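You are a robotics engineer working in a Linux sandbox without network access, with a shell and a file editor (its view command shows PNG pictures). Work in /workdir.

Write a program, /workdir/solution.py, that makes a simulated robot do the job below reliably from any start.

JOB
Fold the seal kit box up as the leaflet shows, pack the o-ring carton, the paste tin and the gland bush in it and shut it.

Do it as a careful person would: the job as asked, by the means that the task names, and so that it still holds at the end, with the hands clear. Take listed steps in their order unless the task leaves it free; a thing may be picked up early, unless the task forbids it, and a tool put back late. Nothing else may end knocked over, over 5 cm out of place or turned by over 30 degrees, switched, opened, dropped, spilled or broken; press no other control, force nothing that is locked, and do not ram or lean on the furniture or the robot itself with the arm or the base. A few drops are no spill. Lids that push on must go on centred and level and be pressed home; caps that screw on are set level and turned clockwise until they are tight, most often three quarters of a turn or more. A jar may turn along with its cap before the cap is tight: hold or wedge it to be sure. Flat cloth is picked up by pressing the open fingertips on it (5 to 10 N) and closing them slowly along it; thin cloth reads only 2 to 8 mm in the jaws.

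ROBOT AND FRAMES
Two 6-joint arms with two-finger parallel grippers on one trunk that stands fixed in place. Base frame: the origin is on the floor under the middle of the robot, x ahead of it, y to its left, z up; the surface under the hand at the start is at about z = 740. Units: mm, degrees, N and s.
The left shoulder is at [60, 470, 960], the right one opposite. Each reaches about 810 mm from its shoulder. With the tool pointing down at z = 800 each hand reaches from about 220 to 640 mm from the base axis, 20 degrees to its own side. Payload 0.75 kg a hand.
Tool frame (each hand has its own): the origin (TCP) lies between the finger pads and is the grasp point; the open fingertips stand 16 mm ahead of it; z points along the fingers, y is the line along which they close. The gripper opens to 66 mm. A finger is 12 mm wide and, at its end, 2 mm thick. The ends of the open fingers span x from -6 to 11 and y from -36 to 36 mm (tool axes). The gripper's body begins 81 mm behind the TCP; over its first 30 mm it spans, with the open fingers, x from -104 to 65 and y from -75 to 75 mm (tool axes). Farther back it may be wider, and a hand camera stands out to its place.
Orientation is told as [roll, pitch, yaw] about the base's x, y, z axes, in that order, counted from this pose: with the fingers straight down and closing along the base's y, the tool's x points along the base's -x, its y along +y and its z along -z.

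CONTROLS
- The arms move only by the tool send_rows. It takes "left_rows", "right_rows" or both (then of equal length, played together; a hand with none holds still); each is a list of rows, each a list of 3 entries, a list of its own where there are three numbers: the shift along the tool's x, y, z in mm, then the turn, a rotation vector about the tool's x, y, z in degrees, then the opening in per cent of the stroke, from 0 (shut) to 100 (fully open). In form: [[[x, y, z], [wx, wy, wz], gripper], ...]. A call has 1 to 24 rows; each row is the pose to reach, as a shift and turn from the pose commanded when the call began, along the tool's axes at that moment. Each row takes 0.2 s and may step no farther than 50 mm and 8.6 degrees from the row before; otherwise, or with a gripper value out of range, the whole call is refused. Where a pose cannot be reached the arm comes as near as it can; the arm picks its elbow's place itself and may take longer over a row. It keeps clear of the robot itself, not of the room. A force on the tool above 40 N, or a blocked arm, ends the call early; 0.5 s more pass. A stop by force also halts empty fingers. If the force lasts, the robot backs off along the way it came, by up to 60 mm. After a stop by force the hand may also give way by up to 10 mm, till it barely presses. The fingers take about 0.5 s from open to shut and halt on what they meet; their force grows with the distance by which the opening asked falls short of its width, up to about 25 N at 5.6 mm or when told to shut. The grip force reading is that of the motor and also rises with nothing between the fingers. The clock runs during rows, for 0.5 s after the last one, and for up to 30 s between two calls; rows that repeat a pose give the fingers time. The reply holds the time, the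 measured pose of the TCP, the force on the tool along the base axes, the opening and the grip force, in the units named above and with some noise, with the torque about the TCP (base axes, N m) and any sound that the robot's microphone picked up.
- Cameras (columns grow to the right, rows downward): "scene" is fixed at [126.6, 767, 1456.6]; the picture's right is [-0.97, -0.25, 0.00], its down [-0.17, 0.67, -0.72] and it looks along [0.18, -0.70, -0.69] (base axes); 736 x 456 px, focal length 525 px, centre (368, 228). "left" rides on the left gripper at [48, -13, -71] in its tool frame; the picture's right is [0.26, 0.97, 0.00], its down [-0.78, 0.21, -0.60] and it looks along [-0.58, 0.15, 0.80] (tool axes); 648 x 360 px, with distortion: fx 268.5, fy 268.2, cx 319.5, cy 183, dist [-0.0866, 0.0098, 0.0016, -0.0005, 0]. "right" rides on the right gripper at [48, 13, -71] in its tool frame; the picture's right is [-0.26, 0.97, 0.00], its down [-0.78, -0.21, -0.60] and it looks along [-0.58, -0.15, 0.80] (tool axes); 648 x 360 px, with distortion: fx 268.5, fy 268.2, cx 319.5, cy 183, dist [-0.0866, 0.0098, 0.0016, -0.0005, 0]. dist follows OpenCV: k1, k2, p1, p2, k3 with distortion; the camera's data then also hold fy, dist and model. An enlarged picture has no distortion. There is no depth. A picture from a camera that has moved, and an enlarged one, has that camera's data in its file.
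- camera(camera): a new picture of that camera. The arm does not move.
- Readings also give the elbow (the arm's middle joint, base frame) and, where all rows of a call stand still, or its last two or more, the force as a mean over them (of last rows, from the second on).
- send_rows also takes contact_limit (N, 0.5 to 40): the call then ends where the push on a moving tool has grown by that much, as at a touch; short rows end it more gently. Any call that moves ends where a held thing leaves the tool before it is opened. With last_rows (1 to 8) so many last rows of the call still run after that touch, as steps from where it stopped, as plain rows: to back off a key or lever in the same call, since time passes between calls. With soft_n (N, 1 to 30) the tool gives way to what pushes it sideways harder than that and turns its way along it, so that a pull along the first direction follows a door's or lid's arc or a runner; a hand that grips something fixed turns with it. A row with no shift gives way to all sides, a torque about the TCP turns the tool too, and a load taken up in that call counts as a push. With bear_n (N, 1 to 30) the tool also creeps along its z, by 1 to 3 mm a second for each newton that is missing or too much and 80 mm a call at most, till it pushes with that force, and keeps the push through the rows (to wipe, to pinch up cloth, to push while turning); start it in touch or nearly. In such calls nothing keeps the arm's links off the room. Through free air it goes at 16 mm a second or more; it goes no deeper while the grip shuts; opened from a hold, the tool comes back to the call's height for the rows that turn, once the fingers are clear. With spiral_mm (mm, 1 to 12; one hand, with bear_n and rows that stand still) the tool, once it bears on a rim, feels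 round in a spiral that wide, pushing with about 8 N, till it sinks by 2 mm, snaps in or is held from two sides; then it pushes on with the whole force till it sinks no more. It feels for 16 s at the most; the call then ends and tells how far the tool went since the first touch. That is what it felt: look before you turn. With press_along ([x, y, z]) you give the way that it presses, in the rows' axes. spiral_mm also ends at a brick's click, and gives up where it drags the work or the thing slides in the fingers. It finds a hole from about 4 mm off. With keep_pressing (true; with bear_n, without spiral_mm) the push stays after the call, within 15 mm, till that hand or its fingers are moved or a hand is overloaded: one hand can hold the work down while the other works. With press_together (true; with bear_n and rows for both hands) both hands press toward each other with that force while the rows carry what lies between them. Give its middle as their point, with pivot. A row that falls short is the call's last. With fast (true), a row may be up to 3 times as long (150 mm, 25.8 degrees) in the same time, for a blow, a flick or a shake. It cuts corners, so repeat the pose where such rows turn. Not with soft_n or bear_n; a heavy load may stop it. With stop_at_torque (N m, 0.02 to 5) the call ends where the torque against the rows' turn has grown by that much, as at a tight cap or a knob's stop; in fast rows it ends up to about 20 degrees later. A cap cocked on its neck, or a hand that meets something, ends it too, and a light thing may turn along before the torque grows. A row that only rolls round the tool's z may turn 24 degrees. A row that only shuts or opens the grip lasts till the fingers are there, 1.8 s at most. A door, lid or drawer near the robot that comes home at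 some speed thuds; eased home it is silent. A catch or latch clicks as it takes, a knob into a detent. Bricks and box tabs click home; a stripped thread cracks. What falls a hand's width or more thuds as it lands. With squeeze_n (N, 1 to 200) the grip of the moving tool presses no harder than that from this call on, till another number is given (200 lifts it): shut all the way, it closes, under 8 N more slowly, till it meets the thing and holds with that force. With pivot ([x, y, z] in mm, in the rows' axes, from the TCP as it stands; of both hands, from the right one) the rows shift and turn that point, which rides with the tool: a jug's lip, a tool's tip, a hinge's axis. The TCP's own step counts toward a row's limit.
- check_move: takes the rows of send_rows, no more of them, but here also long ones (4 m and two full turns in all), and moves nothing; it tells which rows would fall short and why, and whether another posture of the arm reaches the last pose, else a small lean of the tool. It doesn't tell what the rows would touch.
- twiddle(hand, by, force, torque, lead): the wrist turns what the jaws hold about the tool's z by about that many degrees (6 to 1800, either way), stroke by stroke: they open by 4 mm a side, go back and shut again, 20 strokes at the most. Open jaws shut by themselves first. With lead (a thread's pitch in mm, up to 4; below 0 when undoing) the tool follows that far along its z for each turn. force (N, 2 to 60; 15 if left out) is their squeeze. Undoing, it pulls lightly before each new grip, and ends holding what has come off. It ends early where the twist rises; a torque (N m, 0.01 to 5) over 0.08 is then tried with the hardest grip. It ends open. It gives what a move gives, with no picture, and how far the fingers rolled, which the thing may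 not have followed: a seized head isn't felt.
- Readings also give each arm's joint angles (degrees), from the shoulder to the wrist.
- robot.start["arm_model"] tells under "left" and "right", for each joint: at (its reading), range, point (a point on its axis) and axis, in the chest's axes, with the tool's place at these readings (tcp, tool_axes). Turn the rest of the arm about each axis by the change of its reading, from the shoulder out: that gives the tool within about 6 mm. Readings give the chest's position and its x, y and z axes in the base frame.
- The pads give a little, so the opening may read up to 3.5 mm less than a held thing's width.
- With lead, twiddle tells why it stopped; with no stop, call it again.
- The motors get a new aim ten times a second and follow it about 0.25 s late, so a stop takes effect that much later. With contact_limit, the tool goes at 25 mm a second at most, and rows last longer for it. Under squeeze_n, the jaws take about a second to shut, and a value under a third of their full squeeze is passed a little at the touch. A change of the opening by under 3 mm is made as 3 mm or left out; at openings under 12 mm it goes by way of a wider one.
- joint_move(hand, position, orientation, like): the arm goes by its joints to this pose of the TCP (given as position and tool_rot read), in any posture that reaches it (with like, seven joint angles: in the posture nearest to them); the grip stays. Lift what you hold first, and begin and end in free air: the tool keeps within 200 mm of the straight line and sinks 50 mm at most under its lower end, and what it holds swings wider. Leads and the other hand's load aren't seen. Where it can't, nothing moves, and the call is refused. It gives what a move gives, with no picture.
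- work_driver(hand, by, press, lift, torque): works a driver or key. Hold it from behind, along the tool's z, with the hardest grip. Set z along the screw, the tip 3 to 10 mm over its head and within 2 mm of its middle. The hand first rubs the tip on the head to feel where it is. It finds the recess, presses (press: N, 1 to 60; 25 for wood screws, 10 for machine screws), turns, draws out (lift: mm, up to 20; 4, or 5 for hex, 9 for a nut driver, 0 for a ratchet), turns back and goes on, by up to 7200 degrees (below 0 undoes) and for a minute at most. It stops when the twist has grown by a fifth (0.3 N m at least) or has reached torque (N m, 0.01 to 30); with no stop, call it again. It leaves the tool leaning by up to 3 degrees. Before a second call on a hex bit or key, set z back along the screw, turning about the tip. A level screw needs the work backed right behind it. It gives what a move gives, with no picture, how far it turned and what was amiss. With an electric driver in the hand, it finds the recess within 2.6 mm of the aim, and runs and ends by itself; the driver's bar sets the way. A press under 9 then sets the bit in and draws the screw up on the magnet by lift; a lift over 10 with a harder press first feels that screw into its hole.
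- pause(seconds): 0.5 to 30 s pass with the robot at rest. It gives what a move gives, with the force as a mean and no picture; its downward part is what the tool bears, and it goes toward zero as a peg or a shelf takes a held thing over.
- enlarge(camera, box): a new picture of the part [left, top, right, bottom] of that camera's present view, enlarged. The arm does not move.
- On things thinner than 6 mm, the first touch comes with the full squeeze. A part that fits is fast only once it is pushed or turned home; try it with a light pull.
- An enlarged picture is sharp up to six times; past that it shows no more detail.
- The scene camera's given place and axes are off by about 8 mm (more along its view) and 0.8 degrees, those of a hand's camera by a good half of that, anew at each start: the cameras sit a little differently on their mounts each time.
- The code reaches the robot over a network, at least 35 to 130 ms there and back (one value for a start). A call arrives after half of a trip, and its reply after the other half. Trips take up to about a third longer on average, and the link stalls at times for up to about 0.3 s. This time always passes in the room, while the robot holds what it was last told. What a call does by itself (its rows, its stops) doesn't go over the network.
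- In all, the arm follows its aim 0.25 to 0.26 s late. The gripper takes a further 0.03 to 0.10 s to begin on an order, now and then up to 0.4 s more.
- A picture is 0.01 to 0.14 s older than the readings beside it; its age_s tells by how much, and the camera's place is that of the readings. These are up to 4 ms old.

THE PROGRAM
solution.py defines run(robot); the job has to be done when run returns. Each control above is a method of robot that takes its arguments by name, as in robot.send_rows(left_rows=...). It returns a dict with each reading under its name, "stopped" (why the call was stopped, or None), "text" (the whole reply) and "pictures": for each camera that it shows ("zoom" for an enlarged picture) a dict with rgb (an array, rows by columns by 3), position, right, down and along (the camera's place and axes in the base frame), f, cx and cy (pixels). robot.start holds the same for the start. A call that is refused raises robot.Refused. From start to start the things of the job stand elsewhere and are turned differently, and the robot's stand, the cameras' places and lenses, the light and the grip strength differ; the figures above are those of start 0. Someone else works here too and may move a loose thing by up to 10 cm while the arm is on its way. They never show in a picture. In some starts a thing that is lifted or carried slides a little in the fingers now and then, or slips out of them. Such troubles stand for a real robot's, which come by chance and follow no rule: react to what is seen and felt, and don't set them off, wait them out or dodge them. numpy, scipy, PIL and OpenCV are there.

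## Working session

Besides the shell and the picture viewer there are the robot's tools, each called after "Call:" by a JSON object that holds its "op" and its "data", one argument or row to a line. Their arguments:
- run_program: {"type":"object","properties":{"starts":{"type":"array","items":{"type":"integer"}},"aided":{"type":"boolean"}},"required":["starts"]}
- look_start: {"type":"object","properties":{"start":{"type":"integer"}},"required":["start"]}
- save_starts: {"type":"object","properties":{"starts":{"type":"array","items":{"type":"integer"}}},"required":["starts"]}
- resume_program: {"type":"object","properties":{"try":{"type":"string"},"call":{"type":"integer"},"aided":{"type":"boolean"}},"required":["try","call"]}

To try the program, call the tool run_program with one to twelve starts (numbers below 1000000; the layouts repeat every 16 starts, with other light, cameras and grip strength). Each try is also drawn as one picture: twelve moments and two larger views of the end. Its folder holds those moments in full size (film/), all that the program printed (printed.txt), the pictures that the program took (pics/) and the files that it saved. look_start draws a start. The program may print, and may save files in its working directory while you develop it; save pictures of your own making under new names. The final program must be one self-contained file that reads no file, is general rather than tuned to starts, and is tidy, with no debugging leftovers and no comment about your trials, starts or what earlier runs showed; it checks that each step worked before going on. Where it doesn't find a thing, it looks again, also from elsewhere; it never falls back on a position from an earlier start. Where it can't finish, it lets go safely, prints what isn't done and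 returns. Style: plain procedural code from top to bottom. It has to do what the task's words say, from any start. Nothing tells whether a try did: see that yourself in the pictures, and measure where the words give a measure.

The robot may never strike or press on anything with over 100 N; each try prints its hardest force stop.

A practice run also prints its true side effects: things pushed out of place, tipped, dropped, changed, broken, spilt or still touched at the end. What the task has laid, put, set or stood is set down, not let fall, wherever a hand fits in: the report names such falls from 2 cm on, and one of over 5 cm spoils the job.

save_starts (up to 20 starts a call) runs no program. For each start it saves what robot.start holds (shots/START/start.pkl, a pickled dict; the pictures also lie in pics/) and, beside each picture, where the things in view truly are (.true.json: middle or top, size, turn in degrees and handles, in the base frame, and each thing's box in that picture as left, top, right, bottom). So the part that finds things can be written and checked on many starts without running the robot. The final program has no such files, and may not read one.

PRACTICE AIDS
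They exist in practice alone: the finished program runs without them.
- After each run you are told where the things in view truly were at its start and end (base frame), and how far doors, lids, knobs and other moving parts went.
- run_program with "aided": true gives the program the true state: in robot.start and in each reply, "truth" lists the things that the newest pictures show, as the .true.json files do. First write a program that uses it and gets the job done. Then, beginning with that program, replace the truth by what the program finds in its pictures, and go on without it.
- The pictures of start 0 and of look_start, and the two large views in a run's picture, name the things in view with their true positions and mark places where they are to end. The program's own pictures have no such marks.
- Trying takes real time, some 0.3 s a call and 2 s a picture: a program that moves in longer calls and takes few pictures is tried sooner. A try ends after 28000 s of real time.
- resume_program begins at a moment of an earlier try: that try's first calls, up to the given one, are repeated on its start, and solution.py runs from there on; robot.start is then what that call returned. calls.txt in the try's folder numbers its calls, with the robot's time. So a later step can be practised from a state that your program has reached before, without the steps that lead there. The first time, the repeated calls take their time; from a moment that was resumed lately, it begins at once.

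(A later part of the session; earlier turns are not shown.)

```bash
cd /workdir; cat dev/c_box.py dev/d_see.py
```

```text
# ---------------------------------------------------------------- the box
# Its frame: the middle of the floor's under side; x (u) away from the robot, y (v) toward the lid.

def both_halves(half):
    return half + [(-u, v) for u, v in half[::-1]]


def make_panels():
    """For each panel: the panel that it hangs on, a point and the axis of its crease, and its outline."""
    panels = {"floor": (None, (0, 0), (1, 0), both_halves([(86.5, -81.5), (86.5, 81.6)])),
              "front": ("floor", (0, -81.5), (-1, 0), both_halves([(88.4, -132.5), (88.4, -85), (86.5, -81.5)])),
              "top": ("front", (0, -132.5), (-1, 0), both_halves([(83.8, -139.4), (84, -132.5)])),
              "inner": ("top", (0, -139.4), (-1, 0), both_halves([(29.5, -190.6), (33, -193.7), (63, -193.7), (66, -190.6), (80.2, -190.6), (83.8, -139.4)])),
              "back": ("floor", (0, 81.6), (1, 0), both_halves([(86.3, 81.6), (86.3, 132.4)])),
              "lid": ("back", (0, 132.4), (1, 0), both_halves([(82.3, 132.4), (82.3, 286)])),
              "flap": ("lid", (0, 286), (1, 0), both_halves([(76.9, 286), (65.4, 328.8)]))}
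    for name, s in (("far", 1), ("near", -1)):
        for key, parent, point, axis, outline in (
                (name, "floor", (86.5 * s, 0), (0, -s), [(86.5, -79.5), (137.5, -79.5), (137.5, 79.5), (86.5, 79.5)]),
                (name + " front ear", name, (0, -78.3), (-1, 0), [(89.7, -140), (125.2, -140), (135.6, -119.5), (135.6, -78.3), (89.7, -78.3)]),
                (name + " back ear", name, (0, 78.3), (1, 0), [(89.7, 78.3), (135.5, 78.3), (135.5, 116.5), (125.2, 136.6), (89.7, 136.6)]),
                (name + " wing", "lid", (81.6 * s, 0), (0, -s),
                 [(81.6, 139.4), (91, 141), (98.6, 146.2), (107, 155), (115, 168), (124.6, 186.4), (124.6, 262.2), (81.6, 280)])):
            panels[key] = (parent, point, axis, [(s * u, v) for u, v in outline[::s]])
    return panels


PANELS = make_panels()
CARD = 3.0
ITEMS = {"o-ring carton": (70, 50, 20), "paste tin": (47, 47, 19), "gland bush": (42, 42, 20)}
SLABS = {k: block([*np.min(p[3], 0), 0], [*np.max(p[3], 0), CARD]) for k, p in PANELS.items()}


def panel_poses(box, angles):
    poses = {None: box}
    for key, (parent, point, axis, _) in PANELS.items():
        R, p = rv(np.r_[axis, 0] * angles.get(key, 0.0)), np.r_[point, CARD / 2]
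        poses[key] = poses[parent] @ pose(p - R @ p, R)
    return poses


def box_shape(without=(), standing=False):
    """The box as it stands now; with standing, only the panels that rise from the table."""
    poses = panel_poses(S["box"], S["angles"])
    slabs = [moved(poses[k], SLABS[k]) for k in PANELS if not k.startswith(tuple(without))]
    slabs = [s for s in slabs if not standing or s[2][:, 2].max() > TABLE + 12]
    return [join(*slabs)] if slabs else []


def rocked(box, angle):
    """Pose of the floor after it has been turned up about the back wall's crease."""
    return box @ inv(panel_poses(np.eye(4), {"back": angle})["back"])


def floor_tilt():
    return np.degrees(np.arctan2(-S["box"][2, 1], S["box"][2, 2]))


def in_tray(T):
    return (np.abs(tf(inv(S["box"]), T[:3, 3])[:2]) < 80).all() and S["angles"]["top"] > 80


def shift_box(box):
    """Take the box, with what lies in it, to be at another pose."""
    S["items"] = {name: box @ inv(S["box"]) @ T if in_tray(T) else T for name, T in S["items"].items()}
    S["box"] = box


def item_shape(name):
    x, y, z = np.array(ITEMS[name]) / [2, 2, 1]
    if x != y:
        return block([-x, -y, 0], [x, y, z], spacing=12)
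    return join(*(block([-0.93 * x, -0.39 * y, 0], [0.93 * x, 0.39 * y, z], pose(NONE, rz(a))) for a in (0, 45, 90, 135)))


ITEM_SHAPES = {name: item_shape(name) for name in ITEMS}


def item_shapes(without=None, loose=False):
    """The things to pack; with loose, only those outside the tray."""
    shapes = [moved(T, ITEM_SHAPES[name]) for name, T in S["items"].items() if name != without and not (loose and in_tray(T))]
    return [join(*shapes)] if shapes else []


def surroundings(h):
    """All that a hand has to keep clear of on its way, with a margin for each."""
    return [(other_arm(h), 20)] + [(s, 10) for s in box_shape() + item_shapes()]


def neighbours(without=()):
    """All that a hand has to keep clear of while it works on some panels."""
    return [(s, 2) for s in box_shape(without, True)] + [(s, 4) for s in item_shapes()]


# ---------------------------------------------------------------- pictures

def take_picture(h, points=None):
    """A picture from a hand's camera; with points, the part of it that shows them, enlarged."""
    if points is None:
        return as_view(h, S["robot"].camera(camera=h)["pictures"][h])
    lens = S["robot"].start["pictures"][h]
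    pixels = project(lens, here(h) @ delta(S[h]["mount"]) @ S[h]["seat"], points)
    size = np.array(lens["rgb"].shape[1::-1])
    half = size * np.clip(((np.ptp(pixels, axis=0) + 16) / size).max(), 0.3, 0.7) / 2
    middle = np.clip((pixels.min(0) + pixels.max(0)) / 2, half, size - half)
    return as_view(h, S["robot"].enlarge(camera=h, box=[int(v) for v in (*(middle - half), *(middle + half))])["pictures"]["zoom"])


def given_pose(picture):
    U, _, Vt = np.linalg.svd(np.column_stack([picture["right"], picture["down"], picture["along"]]))
    return pose(picture["position"], U @ Vt)


def as_view(h, picture):
    view = dict(picture, hand=h, q=ik(h, S[h]["base"] @ given_pose(picture) @ inv(S[h]["seat"])))
    hidden = np.zeros(view["rgb"].shape[:2], np.uint8)
    for finger in fingers(S[h]["width"]):
        outline = project(view, delta(S[h]["mount"]) @ S[h]["seat"], finger[2]).clip(-9999, 9999)
        cv2.fillConvexPoly(hidden, cv2.convexHull(outline.astype(np.int32)), 1)
    view["free"] = hidden == 0
    return view


def camera_pose(view):
    arm = S[view["hand"]]
    return fk(view["hand"], view["q"] + arm["offset"]) @ delta(arm["mount"]) @ arm["seat"]


def project(view, camera, points):
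    """Pixels at which a camera with the view's lens sees points."""
    P = tf(inv(camera), points)
    x, y = (P[..., i] / np.maximum(P[..., 2], 1.0) for i in (0, 1))
    k1, k2, p1, p2 = view.get("dist", np.zeros(4))[:4]
    r2 = np.minimum(x * x + y * y, 4)
    g = 1 + k1 * r2 + k2 * r2 * r2
    return np.stack([view["f"] * (x * g + 2 * p1 * x * y + p2 * (r2 + 2 * x * x)) + view["cx"] - 0.5,
                     view.get("fy", view["f"]) * (y * g + 2 * p2 * x * y + p1 * (r2 + 2 * y * y)) + view["cy"] - 0.5], -1)


def sample(image, pixels):
    """An image's values at pixels; zero outside it."""
    flat = pixels.reshape(-1, pixels.shape[-2], 2).astype(np.float32)
    return cv2.remap(image.astype(np.float32), flat, None, cv2.INTER_LINEAR).reshape(pixels.shape[:-1] + image.shape[2:])


def balanced(view):
    """The picture's colours with the bench made a neutral grey of 1."""
    rgb = cv2.GaussianBlur(view["rgb"].astype(np.float32), (0, 0), 0.7) + 4
    pixels = rgb[view["free"]][::7]
    grey = pixels[pixels[:, 2] > 0.72 * pixels[:, 0]]
    return rgb / np.median(grey if len(grey) > 200 else pixels, 0)


def brownness(view):
    """Near 1 on card, near 0 on the bench."""
    rgb = balanced(view)
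    warm = (rgb[..., 0] - rgb[..., 2]) / (rgb[..., 0] + 0.1)
    return np.clip(warm / 0.35, 0, 1)


def viewing_pose(h, point, distance, R):
    """Tool pose at which the free part of the hand's picture shows a point."""
    seat = S[h]["seat"]
    return pose(point - R @ tf(seat, distance * unit([0, -0.28, 1])), R)


def view_from(h, point, distance, ways):
    """Take a hand to the first free one of some poses from which its camera sees a point."""
    for swing, tilt, roll in ways:
        qs = postures(h, [viewing_pose(h, point, distance, lean(homeward(h, point) + swing, tilt, roll))], 66, surroundings(h))
        if qs:
            go(h, qs[0], 100)
            return True
    return False


# ---------------------------------------------------------------- the flat blank, and the arms' errors

def rim_points(step):
    """Points along the panels' outlines: the panel, the point, the outward normal, and how far off the next panel lies."""
    found = []
    outlines = {k: np.array(p[3], np.float32) for k, p in PANELS.items()}
    slots = [("floor", np.array([(u, -78.5), (u, -74), (u + 36.8, -74), (u + 36.8, -78.5)])) for u in (-66, 29.2)]
    for i, (key, outline) in enumerate([*outlines.items(), *slots]):
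        for a, b in zip(outline, np.roll(outline, -1, 0)):
            n = int(np.linalg.norm(b - a) / step)
            out = unit([b[1] - a[1], a[0] - b[0]])
            for p in a + (b - a) * (np.arange(n)[:, None] + 0.5) / max(n, 1):
                off = [d for d in (0.6, 2, 4, 6) if any(cv2.pointPolygonTest(o, (p + d * out).tolist(), False) > 0 for o in outlines.values())]
                found.append((key, [*p, CARD], [*out, 0], min(off, default=99) if i < len(PANELS) else 99))
    return [np.array(column) for column in zip(*found)]


RIM = rim_points(4.0)
AHEAD = pose([0, 0, 200])
REACHES = (30, 20, 12, 8, 5, 3, 3)      # pixels within which an edge is sought, round by round


def match_blank(view, within, turn):
    """The blank's rough pose near the last one: where its outline best covers the brown in a picture laid flat on the bench."""
    cell, half = 6.0, 62 + within // 6
    ticks = cell * np.arange(-half, half + 1)
    ground = tf(S["box"], np.dstack([*np.meshgrid(ticks, ticks), np.zeros((len(ticks),) * 2)]))
    brown = sample((brownness(view) - 0.45) * view["free"], project(view, camera_pose(view), ground))
    best = []
    for yaw in range(-turn, turn + 1, 3):
        shape = np.zeros((125, 125), np.float32)
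        for panel in PANELS.values():
            cv2.fillPoly(shape, [np.round((np.array(panel[3]) @ rz(yaw)[:2, :2].T / cell + 62) * 8).astype(np.int32)], 1, shift=3)
        _, score, _, at = cv2.minMaxLoc(cv2.matchTemplate(brown, 2 * shape - cv2.dilate(shape, np.ones((9, 9))), cv2.TM_CCORR))
        best.append((score, S["box"] @ pose([*ticks[np.array(at) + 62], 0], rz(yaw))))
    return max(best, key=lambda b: b[0])[1]


def past_platform(view, points):
    """Which points the camera sees clear of the robot's platform."""
    eye = camera_pose(view)[:3, 3]
    share = np.clip((840 - points[:, 2]) / (eye[2] - points[:, 2]), 0, 1)
    return points[:, 0] + share * (eye[0] - points[:, 0]) > 185


def fit_blank(view, blank, reaches=REACHES):
    """From the flat blank's outline: the share of it that fits, the pose of a point ahead of the camera, and that pose's weight."""
    start, x = inv(blank) @ camera_pose(view) @ AHEAD, np.zeros(6)
    usable = (RIM[3] > 6) & past_platform(view, tf(blank, RIM[1])) & (tf(blank, RIM[1])[:, 0] > (240 if reaches[0] > 10 else 200))
    points, normals = RIM[1][usable], RIM[2][usable]
    points = points - np.outer(((tf(start, -AHEAD[:3, 3]) - points) * normals).sum(1) > 0, UP) * CARD / 2
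    warm = np.maximum(balanced(view) @ [1, 0, -1], 0)

    def pixels(x, points):
        return project(view, start @ delta(x) @ inv(AHEAD), points)

    for reach in reaches:
        p = pixels(x, points)
        n = (pixels(x, points + np.cross(UP, normals)) - p) @ [[0, 1], [-1, 0]]
        n /= np.linalg.norm(n, axis=1)[:, None] + 1e-9
        shifts = np.arange(-reach - 1, reach + 1.1, 0.5)
        lines = p[:, None] + n[:, None] * shifts[:, None]
        profile, free = sample(warm, lines), sample(view["free"], lines) > 0.99
        drop = (profile[:, :-4] - profile[:, 4:]) * free[:, :-4] * free[:, 4:] / (profile.max(1)[:, None] + 0.12)
        shift, strength = best_shift(drop, shifts[2:-2] - 0.15, reach)
        seen = free[:, len(shifts) // 2]
        good = seen & (strength > 0.12)
        targets = (p + n * shift[:, None])[good]
        x, weight, miss = refine(lambda y: ((pixels(y, points[good]) - targets) * n[good]).sum(1) * 3 / reach, x, np.repeat([20.0, 6.0], 3), 0.6)
    return (np.abs(miss) < 1).sum() / max(seen.sum(), 60), start @ delta(x), weight


def best_shift(strengths, shifts, reach):
    """For each line across an edge: where it is strongest, near ones preferred, and how strong."""
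    j = (strengths * np.exp(-0.5 * (shifts / reach) ** 2)).argmax(1).clip(1, len(shifts) - 2)
    a, b, c = (strengths[np.arange(len(j)), j + k] for k in (-1, 0, 1))
    return shifts[j] + (shifts[1] - shifts[0]) * np.clip(0.5 * (a - c) / np.minimum(a - 2 * b + c, -1e-6), -1, 1), b


def refine(misses, x, spread, scatter, rounds=3):
    """Least squares that pays little heed to misses beyond the scatter; x is taken to lie within its spread of zero."""
    for _ in range(rounds):
        miss = misses(x)
        J = np.column_stack([(misses(x + e) - miss) / 0.01 for e in 0.01 * np.eye(len(x))])
        w = 1 / (1 + (miss / scatter) ** 2)
        weight = J.T @ (J * w[:, None]) + np.diag(spread ** -2.0)
        x = x - np.linalg.solve(weight, J.T @ (miss * w) + x / spread ** 2)
    return x, weight, misses(x)


def set_errors(h, errors):
    """Take an arm's joint readings, its camera's mount and its own mount to be off by so much."""
    arm, shoulder = S[h], pose([60, -470 * SIDE[h], 960])
    base = shoulder @ delta(np.r_[errors[12:], 0]) @ inv(shoulder)
    arm.update(aim=arm["aim"] + errors[:6] - arm["offset"], told=base @ inv(arm["base"]) @ arm["told"],
               offset=errors[:6], mount=errors[6:12], base=base)


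def solve_errors(fits):
    """Find the arms' errors and the blank's pose that explain the pictures best; tell how many pictures of each hand agree."""
    blank = S["box"]
    roots = [np.linalg.cholesky(np.linalg.inv(np.linalg.inv(w) + np.diag(np.repeat([0.3, 0.06], 3) ** 2))).T for _, _, w in fits]

    def misses(x):
        set_errors("left", x[:17])
        set_errors("right", x[17:34])
        S["box"] = blank @ pose([*x[34:36], 0], rz(x[36]))
        errors = [inv(S["box"] @ seen) @ camera_pose(view) @ AHEAD for view, seen, _ in fits]
        return np.concatenate([root @ np.r_[E[:3, 3], vr(E[:3, :3])] for root, E in zip(roots, errors)])

    x, spread = np.zeros(37), np.r_[np.tile(np.repeat([3.0, 6.0, 0.5, 2.0, 0.25], [6, 3, 3, 3, 2]), 2), 100, 100, 30]
    for scatter in (100, 10, 2):
        x, _, miss = refine(misses, x, spread, scatter, 2)
    worst = np.abs(miss).reshape(-1, 6).max(1)
    note("errors", x.round(2), worst.round(1))
    return min(sum(w < 6 and view["hand"] == h for (view, _, _), w in zip(fits, worst)) for h in HANDS)


def varied_postures(h, count):
    """Postures, as unlike each other as can be, from which a hand's camera sees the blank."""
    rng, things, found = np.random.default_rng(1), surroundings(h), []
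    for _ in range(900):
        point = tf(S["box"], rng.uniform([20, -120, 0], [100, 150 if h == "left" else -30, 0]))
        R = lean(homeward(h, point) + rng.uniform(-120, 120), rng.uniform(0, 45), rng.uniform(-150, 150))
        T = viewing_pose(h, point, rng.uniform(230, 320), R)
        if len(found) < 80 and unit(tf(T, S[h]["seat"][:3, 3]) - point)[2] > 0.68:
            found += [q for q in postures(h, [T], 66, things) or [] if joint_room(h, q) > 8 and abs(q[3]) < 100]
    chosen = found[:1]
    for _ in range(min(count, len(found)) - 1):
        chosen.append(max(found, key=lambda q: min(np.linalg.norm((q - c) * [2, 2, 2, 1, 1.5, 0.7]) for c in chosen)))
    return sorted(chosen, key=lambda q: q[5])


def calibrate(views):
    for first in (0, 2, 4):
        fits = []
        for view in [as_view(view["hand"], view) for view in views]:
            guesses = [S["box"], match_blank(view, 48, 9)] if first == 0 else [S["box"]]
            share, seen, weight = max((fit_blank(view, guess, REACHES[first:]) for guess in guesses), key=lambda fit: fit[0])
            fits += [(view, seen, weight)] if share > 0.6 else []
        agreed = solve_errors(fits) if fits else 0
    return agreed >= 6


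def find_blank():
    """Find the flat blank, and learn from many views of it where the hands and their cameras truly are."""
    for spot in ((380, 130), (330, 250), (420, 20), (300, 100)):
        park("right")
        view_from("left", np.r_[spot, TABLE], 380, [(0, -10, 0), (0, 0, 0), (0, 10, 0)])
        views = [take_picture("left")]
        share, seen, _ = fit_blank(views[0], match_blank(views[0], 210, 60))
        if share < 0.6:
            continue
        T = camera_pose(views[0]) @ AHEAD @ inv(seen)
        S["box"] = pose([*T[:2, 3], TABLE], rz(yaw_of(T)))
        for h in HANDS:
            park(OTHER[h])
            for q in varied_postures(h, 9):
                go(h, q, 100)
                views.append(take_picture(h))
        if calibrate(views):
            return
    raise Failed("the flat box was not found")


# ---------------------------------------------------------------- the things on the bench

def ramp(value, low, high):
    return np.clip((value - low) / (high - low), 0, 1)


def shade(name, view):
    """How much each pixel has the colour of a thing."""
    rgb = balanced(view)
    green, blue = rgb[..., 1] / rgb[..., 0], rgb[..., 2] / rgb[..., 0]
    if name == "o-ring carton":
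        return ramp(blue, 1.1, 1.45)
    if name == "paste tin":
        return ramp(green - blue, 0.22, 0.42) * ramp(green, 0.72, 0.82)
    if name == "gland bush":
        return ramp(green, 0.86, 0.74) * ramp(green - blue, 0.06, 0.16)
    if name == "oil tank":
        return np.maximum(ramp(green, 0.65, 0.5), shade("paste tin", view) / 2)
    return ramp(rgb[..., 2], 1.1, 1.55)


def upright_rim(size, wall, square=False):
    """Points round the top of a can or a carton, the outward normals there, and how far its wall goes down."""
    if square:
        normals = np.repeat([[1, 0, 0], [0, 1, 0], [-1, 0, 0], [0, -1, 0]], 6, 0)
        flat = normals + np.cross(UP, normals) * np.tile(np.linspace(-0.85, 0.85, 6), 4)[:, None]
    else:
        flat = normals = np.array([rz(a)[:, 0] for a in range(0, 360, 15)])
    return flat * size / 2 + UP * size[2], normals, wall


def leaflet_rim():
    foot = [([0, y, 0], -UP) for y in np.linspace(-200, 200, 14)]
    sides = [([0, s * 214, z], [0, s, 0]) for s in (1, -1) for z in np.linspace(15, 170, 6)]
    return *(np.array(column) @ ry(30).T for column in zip(*foot, *sides)), 0


# For each thing: its rim, the yaws to try, the first step of the search and the area in which it stands.
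LOOKS = {"o-ring carton": (upright_rim(ITEMS["o-ring carton"], 20, True), range(0, 180, 20), 6, (190, -380, 740, 120)),
         "paste tin": (upright_rim(ITEMS["paste tin"], 7), (0,), 5, (190, -380, 740, 120)),
         "gland bush": (upright_rim(ITEMS["gland bush"], 20), (0,), 4, (190, -380, 740, 120)),
         "oil tank": (upright_rim((56, 56, 89), 89), (0,), 6, (380, -480, 660, -130)),
         "leaflet": (leaflet_rim(), range(-30, 31, 4), 14, (440, -120, 760, 380))}


def seek(name, views, area=None, foot=TABLE, barred=()):
    """Where in an area a thing's outline best parts its colour from the rest, and how clearly, from 0 to 1."""
    (points, normals, wall), yaws, step, usual = LOOKS[name]
    area = usual if area is None else area
    images = [np.dstack([shade(name, view), view["free"]]) for view in views]
    xs, ys = np.arange(area[0], area[2], step), np.arange(area[1], area[3], step)
    turn = yaws[1] - yaws[0] if len(yaws) > 1 else 0
    for margin in (0.75 * step, 0.5 * step, 0.35 * step):
        places, best = np.stack(np.meshgrid(xs, ys, [foot]), -1).reshape(-1, 1, 3), []
        allowed = np.ones(len(places), bool)
        for frames, halves, _ in barred:
            local = places[:, 0] @ frames[:, :3, :3].transpose(0, 2, 1) + frames[:, None, :3, 3]
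            allowed &= ((np.abs(local) - halves[:, None])[..., :2].max(2) > 12).all(0)
        for yaw in yaws:
            P, N, total, weight = places + points @ rz(yaw).T, normals @ rz(yaw).T, 0, 0
            for view, image in zip(views, images):
                camera = camera_pose(view)
                rim = P - wall * UP * (((camera[:3, 3] - P) * N).sum(2, keepdims=True) > 0)
                inside, outside = (sample(image, project(view, camera, rim + s * margin * N)) for s in (-1, 1))
                seen = inside[..., 1] * outside[..., 1]
                total, weight = total + (seen * (inside - outside)[..., 0]).sum(1), weight + seen.sum(1)
            scores = allowed * total / (weight + 8)
            best.append((scores.max(), yaw, places[scores.argmax(), 0]))
        score, yaw, place = max(best, key=lambda b: b[0])
        step, turn = step / 2.5, turn / 2.5
        xs, ys = (place[i] + step * np.arange(-4, 5) for i in (0, 1))
        yaws = np.unique(yaw + turn * np.arange(-3, 4))
    return pose(place, rz(yaw)), score


def survey(h, spot, distance=360):
    park(OTHER[h])
    ways = [(swing, tilt, 0) for tilt in (0, 10, 20, 30, 40) for swing in (0, 30, -30)]
    return [take_picture(h)] if view_from(h, np.r_[spot, TABLE], distance, ways) else []


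def fixture_shapes(leaflet, tank):
    """The leaflet's stand, and the board with the jack's parts, each with a margin."""
    sheet = join(block([0, -214, 0], [10, 214, 307], leaflet @ pose(NONE, ry(30)), 45), block([0, -214, 0], [200, 214, 3], leaflet, 100))
    jack = join(block([-220, -350, -29], [44, 47, 8], tank, 60), block([-30, -118, 0], [30, 28, 89], tank), block([-92, -2, 0], [-68, 22, 126], tank))
    return [(sheet, 10), (jack, 8)]


def find_things():
    """Find the leaflet and the jack's parts, which are not to be touched, and the three things to pack."""
    views = []
    for more in ((("right", (590, -190)), ("right", (440, -180)), ("right", (290, -150)), ("left", (540, -40)), ("left", (600, 250))),
                 (("left", (330, -90)), ("left", (640, 60)), ("right", (480, -330)), ("right", (350, -40)))):
        views += [view for h, spot in more for view in survey(h, spot)]
        leaflet, a = seek("leaflet", views)
        tank, b = seek("oil tank", views, foot=TABLE + 29)
        shapes = fixture_shapes(leaflet, tank)
        found = {name: seek(name, views, barred=box_shape() + ([shapes[1][0]] if b > 0.3 else [])) for name in ITEMS}
        note("things", leaflet[:2, 3], yaw_of(leaflet), a, tank[:2, 3], b, [(T[:2, 3], round(yaw_of(T)), round(c, 2)) for T, c in found.values()])
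        if min(a, b, *(score for _, score in found.values())) > 0.3:
            break
    S["fixtures"] = [shape if score > 0.3 else unseen for shape, score, unseen in zip(shapes, (a, b), UNSEEN_FIXTURES)]
    S["left end"] = box_shape()[0][2][:, 1].max()
    S["items"] = {name: T for name, (T, score) in found.items() if score > 0.3}
```

```bash
cd /workdir; cat dev/e_hold.py dev/f_fold.py dev/g_ears.py
```

```text
# ---------------------------------------------------------------- fingertips

TIP = np.array([4.5, 0, 17.0])
PARKED = {"left": np.array([20, -12, 100, 0, 92, 20.0]), "right": np.array([20, -12, 100, 0, 92, 20.0])}


def tip_at(point, R):
    return pose(point - R @ TIP, R)


def raised(T, by):
    return pose(UP * by) @ T


def homeward(h, point):
    """Bearing from a point to a hand's shoulder."""
    return np.degrees(np.arctan2(-470 * SIDE[h] - point[1], 60 - point[0]))


def swept(h, qs, width):
    hand = hand_shape(width)
    return [(arm_shape(h, q, hand), 12) for q in qs]


def plan_holder(h, spots, things):
    """Postures above and on the card, for holding it down on the table with both fingertips."""
    things = [(s, 3) for s in box_shape(standing=True) + item_shapes()] + things
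    for tilt in (20, 30, 38):
        for spot in spots:
            point = tf(S["box"], [*spot, CARD + 1.3 + 5 * sin(tilt)])
            for swing in (0, 25, -25, 50, -50):
                for roll in (0, 180):
                    T = tip_at(point, lean(homeward(h, point) + swing, tilt, roll))
                    qs = postures(h, [T, T @ pose([0, 0, -35])], 40, things)
                    if qs:
                        return qs[::-1]
    return None


def hold_down(h, qs, force=22.0):
    go(h, qs[0], 40 / 0.66)
    settle(h)
    rows = through(h, [fk(h, qs[1])], step=8)
    play({h: rows + [(qs[1], S[h]["grip"], -UP * f) for f in np.linspace(3, force, 4)]})


def lift_off(h):
    T = aimed(h)
    play({h: [(S[h]["aim"], S[h]["grip"], S[h]["push"] * k) for k in (0.6, 0.2)] + through(h, [T @ pose([0, 0, -35])])})


def park(h):
    """Take a hand out of the other one's way."""
    if np.abs(S[h]["aim"] - PARKED[h]).max() > 1:
        go(h, PARKED[h])


# ---------------------------------------------------------------- folding a flap with one hand

# For each flap: its width, and places along its crease where the fingers can take it.
FLAPS = {"far": (51, (10, 35, -15, 60, -40, -62)), "near": (51, (10, 35, -15, 60, -40, -62)),
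         "far wing": (43, (222, 202, 246)), "near wing": (43, (222, 202, 246)),
         "flap": (42.8, (0, 25, -25, 48, -48)), "inner": (51.2, (0, -18, 18, -73, 73))}
SKIN = 2.3          # height over a surface at which a fingertip's model point lies when the finger touches


def crease_frame(key, spot):
    """On the table under a crease; x points along the flat flap, z up."""
    parent, point, axis, _ = PANELS[key]
    base = panel_poses(S["box"], S["angles"])["lid"] if parent == "lid" else S["box"]
    return base @ pose([*(point + np.abs(axis) * spot), 0], rz(np.degrees(np.arctan2(axis[0], -axis[1]))))


def jaw(K, point, tilt, hold, finger, width, depth=0.0):
    """Pose astride a crease, tilted inward, with the outer (1) or inner (-1) pad at a point, depth over its tip."""
    side, cant = hold
    R = ry(-tilt) @ rx(cant) @ lean(0, 0, 90 * side)
    low = 4.5 + 4.5 * np.clip(cant / 12, -1, 1) * -side
    return K @ pose(point - R @ [low, finger * side * width / 2, 16 - depth], R)


def pad_push(T, force, hold, finger, width):
    """The push of one fingertip, as a force and a torque between the two."""
    return np.r_[force, np.cross(T[:3, :3] @ [0, finger * hold[0] * width / 2, 0], force) / 1000]


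def choose_hold(key, poses, width, suits=lambda h, K, qs: True):
    """The first hand, place and way of holding with which all the poses are in reach and clear."""
    yielding = (key, "far front ear", "near front ear") if key == "inner" else (key,)
    things = neighbours(yielding)
    for cant in (0, 14, -14, 26, -26):
        for h in HANDS:
            for spot in FLAPS[key][1]:
                K = crease_frame(key, spot)
                for hold in ((1, cant), (-1, cant)):
                    qs = postures(h, poses(K, hold), width, things)
                    if qs and suits(h, K, qs):
                        return h, K, hold, qs
    return None


def on_bench(h, K, qs):
    """Whether the card can be pressed down at a place."""
    return K[0, 3] > 235 + S["spare"] and K[1, 3] < S["left end"] - 10 - S["spare"]


def plan_stroke(key):
    width = FLAPS[key][0] + 10.5

    def poses(K, hold):
        return [jaw(K, [-3.5, 0, z], t, (hold[0], hold[1] * max(t, 0) / 45), -1, width)
                for z, t in ((32, -3), (5, -3), (5, 9), (5, 21), (5, 33), (5, 45), (36, 45))]
    return choose_hold(key, poses, width, on_bench)


def edge_stroke(key):
    """Lift a flat flap: one fingertip holds the card down at the crease, the other takes the edge up by friction."""
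    h, K, hold, qs = with_room(lambda: plan_stroke(key))
    span = FLAPS[key][0] + 3.5
    wide, loose = span + 7, span - 16

    def row(tilt, width, opening, force, z=CARD + SKIN):
        inside = np.interp(tilt, [10, 25], [3.5, 0.5])
        T = jaw(K, [-inside, 0, z], tilt, (hold[0], hold[1] * max(tilt, 0) / 45), -1, width)
        return ik(h, T), opening / 0.66, pad_push(T, np.array([0, 0, -force]), hold, -1, width)

    go(h, qs[0], wide / 0.66)
    play({h: [row(-3, wide, wide, 0, z) for z in (22, 13, 13)]})
    settle(h)
    play({h: [row(-3, wide, wide, f, z) for f, z in ((0, 9), (2, 5.3), (8, 5.3), (18, 5.3))]})
    play({h: [row(-3, w, loose, 18) for w in np.linspace(wide, span, 5)] + [row(-3, span, loose, 18)] * 2 +
         [row(t, np.interp(t, [10, 25], [span, span - 6]), loose, np.interp(t, [15, 35], [18, 10]))
          for t in np.linspace(-3, 45, 15)[1:]]}, squeeze_n=12)
    held = max(S[h]["width"], span - 9)
    print(key, h, hold, "stroke: width", S[h]["width"], tr())
    play({h: [row(45, held + w, held + 9, 6) for w in (0, 2, 6, 9)] + [row(45, held + 9, held + 9, 0, z) for z in (9, 20, 36)]})
    return h


def pinch_pose(K, key, hold, angle, tilt, depth, width):
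    """Pose with the outer pad on the edge of a flap that stands at an angle."""
    return jaw(K, ry(-angle) @ [FLAPS[key][0], 0, -1.5] + [0, 0, 1.5], tilt, hold, 1, width, depth)


def plan_pinch(key, turn_to=None, suits=on_bench):
    """How to get the fingers round a flap's edge, and, if asked, to turn it over from there."""
    angle = S["angles"][key]
    tilt = max(-9.0, angle - 90) if angle > 30 or turn_to else -9.0
    depth = min(14.0, (FLAPS[key][0] * sin(angle) - 3.5) / cos(tilt) - 1)
    slack = 3 + depth * np.tan(np.radians(90 - angle + tilt))

    def poses(K, hold):
        T = pinch_pose(K, key, hold, angle, tilt, depth, slack)
        turned = [pinch_pose(K, key, hold, a, a - 90, depth, 3) for a in np.linspace(85, turn_to or 85, 5)]
        return [T @ pose([0, 0, -30]), T] + (turned if turn_to else [])
    found = choose_hold(key, poses, slack + 16, suits)
    return found and (*found, tilt, depth, slack)


def pinch(key, plan):
    """Take a flap by its faces; as the fingers shut, it comes upright between them."""
    h, K, hold, qs, tilt, depth, slack = plan
    angle, T = S["angles"][key], fk(h, qs[1])
    go(h, qs[0], (slack + 16) / 0.66)
    play({h: through(h, [T @ pose([0, 0, -depth - 6])], step=8)})
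    settle(h)
    play({h: through(h, [T], step=6)})
    rows = [(qs[1], max(0, slack - 4) / 0.66, NONE)] * 2
    for a in np.arange(angle + 7, 90 + tilt + 7, 7):
        a = min(a, 90 + tilt)
        width = 3 + depth * np.tan(np.radians(90 - a + tilt))
        T = pose([0, 0, 1.5]) @ pinch_pose(K, key, hold, a, tilt, depth, width)
        rows.append((ik(h, T), max(0, width - 10) / 0.66, NONE))
    play({h: rows + [(rows[-1][0], 0, NONE)] * 3}, squeeze_n=200)
    print(key, "pinch: width", S[h]["width"], "depth", round(depth), tr())
    return h, K, hold, 90 + tilt, depth


def let_go(h, opening=30.0, back=35.0):
    T = aimed(h)
    play({h: [(S[h]["aim"], opening / 0.66, NONE)] * 4 + through(h, [T @ pose([0, 0, -back])], opening / 0.66)})


def overfold(key, peak, seconds):
    """Turn a flap over in the fingers, press it on down till its crease sets, and ease it back."""
    h, K, hold, angle, depth = pinch(key, with_room(lambda: plan_pinch(key, 133)))
    thin = S[h]["width"]

    def turn(a, b):
        poses = [pose([0, 0, 1]) @ pinch_pose(K, key, hold, c, c - 90, depth, 3) for c in np.linspace(a, b, 10)[1:]]
        return [(ik(h, T), 0, NONE) for T in poses]

    def press(a, force):
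        tilt = np.interp(a, [133, 147, 165], [43, 39, 33])
        point = ry(-a) @ [FLAPS[key][0] - depth, 0, -1.5] + [0, 0, 1.5]
        return ik(h, jaw(K, point, tilt, hold, 1, 3 + depth * sin(a - 90 - tilt))), 0, -UP * force

    if 0.8 < thin < 9:
        play({h: turn(angle, 133) + [press(135, 5), press(136, 10)]})
        force, waited = 16.0, 0
        for _ in range(20):
            play({h: [press(peak, force)] * 2}, squeeze_n=10)
            along = (inv(K) @ here(h))[:3, 2]
            short = peak - 90 - np.degrees(np.arctan2(along[0], -along[2]) + np.arctan2(S[h]["width"] - thin + 0.5, depth))
            print("pressed", round(force, 1), S[h]["width"], round(peak - short, 1), S[h]["force"], tr())
            if waited >= seconds:
                break
            if short < 1.5 or force > 26:
                force -= 5 * (waited == 0)
                waited += 3
                take_readings(S["robot"].pause(seconds=1 if waited == 3 else 2.5))
            force = np.clip(force + np.clip(1.2 * short, -4, 3), 2, 28)
        for row in (press(142, force / 2), press(137, 1), turn(134, 133)[-1]):
            play({h: [row] * 2})
        play({h: turn(133, 93)}, squeeze_n=200)
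    let_go(h)
    return h


def start_crease(key):
    for _ in range(9):
        if S["angles"][key] > 16:
            return
        look(edge_stroke(key), key)
    raise Failed(f"the {key} panel does not come up")


def fold_flap(key, peak, least):
    """Fold a side, a wing or the tuck flap till it stays up by itself."""
    for _ in range(4):
        start_crease(key)
        look(overfold(key, peak, 18), key)
        short = least - S["angles"][key]
        if short <= 0:
            return
        peak = min(160, peak + 4 + 1.5 * short * (short < 20))
    raise Failed(f"the {key} panel does not stay up")


# ---------------------------------------------------------------- moving the box to where the hands can work

def footing():
    """Where the floor lies, or would lie if the tray were let down."""
    return rocked(S["box"], -floor_tilt())


def slides(target, count):
    """The moves, step by step, that take the box to a new place on the bench."""
    start = footing()
    return [blend(start, target, (i + 1) / count) @ inv(start) for i in range(count)]


def way_is_clear(target):
    """Whether the box can slide to a place without touching anything."""
    things = [(s, 14) for s in item_shapes(loose=True)] + S["fixtures"]
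    whole, standing = box_shape()[0], box_shape(standing=True)[0]

    def clear(M):
        return np.array([gap(moved(M, whole), s) - m for s, m in things] + [tf(M, whole[2])[:, 0].min() - 110, tf(M, standing[2])[:, 0].min() - 185])
    moves, least = slides(target, 10), np.minimum(clear(np.eye(4)) - 1.5, 0)
    return (clear(moves[-1]) >= 0).all() and all((clear(M) >= least).all() for M in moves[:-1])


def plan_drag(target):
    """A wall by which a hand can take the box to a new place."""
    def suits(h, K, qs):
        T, moves = fk(h, qs[1]), slides(target, 4)
        return postures(h, [M @ T for M in moves] + [moves[-1] @ T @ pose([0, 0, -35])], 30, [(s, 4) for s in item_shapes(loose=True)])
    for key in ("far wing", "near wing", "far", "near") if floor_tilt() > 5 else ("far", "near"):
        plan = 72 < S["angles"][key] < 105 and plan_pinch(key, None, suits)
        if plan:
            return key, plan
    return None


def drag(target, key, plan):
    h = pinch(key, plan)[0]
    far, turn = apart(footing(), target)
    T, moves = raised(aimed(h), 1), slides(target, int(max(far / 10, turn / 3)) + 1)
    if 0.8 < S[h]["width"] < 9:
        play({h: through(h, [M @ T for M in moves])})
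        shift_box(moves[-1] @ S["box"])
    let_go(h)
    look(h, key)


def find_place(plan, wish):
    """The place nearest to the wished one to which the box can be dragged and at which a step can be planned."""
    start, now, tries = S["box"], footing(), 0
    grid = np.stack(np.meshgrid(np.arange(-150, 151, 15), np.arange(-220, 221, 20), np.arange(-42, 43, 6)), -1).reshape(-1, 3)
    places = grid[np.linalg.norm(grid * [1, 1, 3], axis=1).argsort()] + wish
    for x, y, yaw in places[(np.abs(places - [370, 110, 5]) < [100, 170, 40]).all(1)]:
        target = pose([x, y, TABLE], rz(yaw))
        if tries < 400 and way_is_clear(target):
            tries, S["spare"] = tries + 1, 4
            shift_box(target @ inv(now) @ start)
            found = plan()
            shift_box(start)
            S["spare"] = 0
            found = found and plan_drag(target)
            if found:
                return target, *found
    return None


def with_room(plan):
    """The plan for a step; first the box is moved, if there is no such plan where it lies or a better place is wished."""
    wish = S.pop("wish", None)
    for _ in range(4):
        found, now = plan(), footing()
        if found and wish is None:
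            return found
        place = find_place(plan, [*now[:2, 3], yaw_of(now)] if wish is None else wish)
        if found and (not place or (np.array(apart(now, place[0])) < [25, 6]).all()):
            return found
        if not place:
            break
        note("drag to", place[0][:2, 3], round(yaw_of(place[0])), "by", place[1], place[2][0], place[2][2])
        drag(*place)
        wish = None
    raise Failed("there is no place on the bench where the hands can do the next step")


# ---------------------------------------------------------------- folding a panel that stands free, with the box held

FLOOR_SPOTS = [(0, 30), (0, -30), (-30, 40), (30, 40), (-30, -40), (0, 60), (0, -55), (0, -110), (0, -165), (-35, -170), (35, -170), (0, 110), (0, 170)]
KEEPS = 0.6         # share of its deepest fold that a crease keeps after it has been held there


def panel_grip(point, bearing, side):
    """Tool pose in a panel's frame with the fingertips at a point of it, pointing along a bearing in its plane."""
    z = np.array([cos(bearing), sin(bearing), 0])
    return tip_at(np.r_[point, CARD / 2], np.column_stack([np.cross(UP * side, z), UP * side, z]))


def grip_poses(key, grip, angles):
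    return [panel_poses(S["box"], {**S["angles"], key: a})[key] @ grip for a in angles]


def plan_turn(key, peak, grips, holders):
    start = S["angles"].get(key, 0.0)
    things = [(s, 0) for s in box_shape((key,), True) + item_shapes()]
    for grip in grips:
        for h in HANDS:
            poses = grip_poses(key, grip, np.linspace(start, peak, 7))
            ends = [T @ pose([0, 0, d]) for T in grip_poses(key, grip, (start, peak * KEEPS)) for d in (-40, 0)]
            qs = postures(h, poses, 3, things)
            wide = qs and postures(h, ends, 24, things)
            holder = wide and holders(OTHER[h], swept(h, qs + wide, 24))
            if holder:
                return h, grip, holder
    return None


def turn_panel(h, key, grip, peak):
    """Take a panel by its faces, turn it far past its place, keep it there till the crease sets, and ease it back."""
    start = S["angles"].get(key, 0.0)
    T = grip_poses(key, grip, [start])[0]
    go(h, ik(h, T @ pose([0, 0, -40])), 24 / 0.66)
    play({h: through(h, [T @ pose([0, 0, -22])], step=8)})
    settle(h)
    play({h: through(h, [T], step=7) + [(ik(h, T), 0, NONE)] * 4}, squeeze_n=200)
    print(key, h, "pinched", S[h]["width"], tr())
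    if 0.8 < S[h]["width"] < 7 and play({h: through(h, grip_poses(key, grip, np.linspace(start, peak, 24)[1:]), step=30)}):
        take_readings(S["robot"].pause(seconds=20))
        print("held", S[h]["width"], tr())
        play({h: through(h, grip_poses(key, grip, np.linspace(peak, peak * KEEPS, 10)[1:]), step=30)})
    let_go(h, 24)


def fold_ear(key, peak):
    out, along = (1 if "far" in key else -1), (1 if "back" in key else -1)
    grips = [panel_grip((out * 123.5, along * 113), 90 + out * 90 + lean_by, side) for lean_by in (0, 15, -15) for side in (1, -1)]
    h, grip, holder = with_room(lambda: plan_turn(key, peak, grips, lambda o, things: plan_holder(o, FLOOR_SPOTS, things)))
    park(h)
    hold_down(OTHER[h], holder)
    turn_panel(h, key, grip, peak)
    lift_off(OTHER[h])
    return h
```

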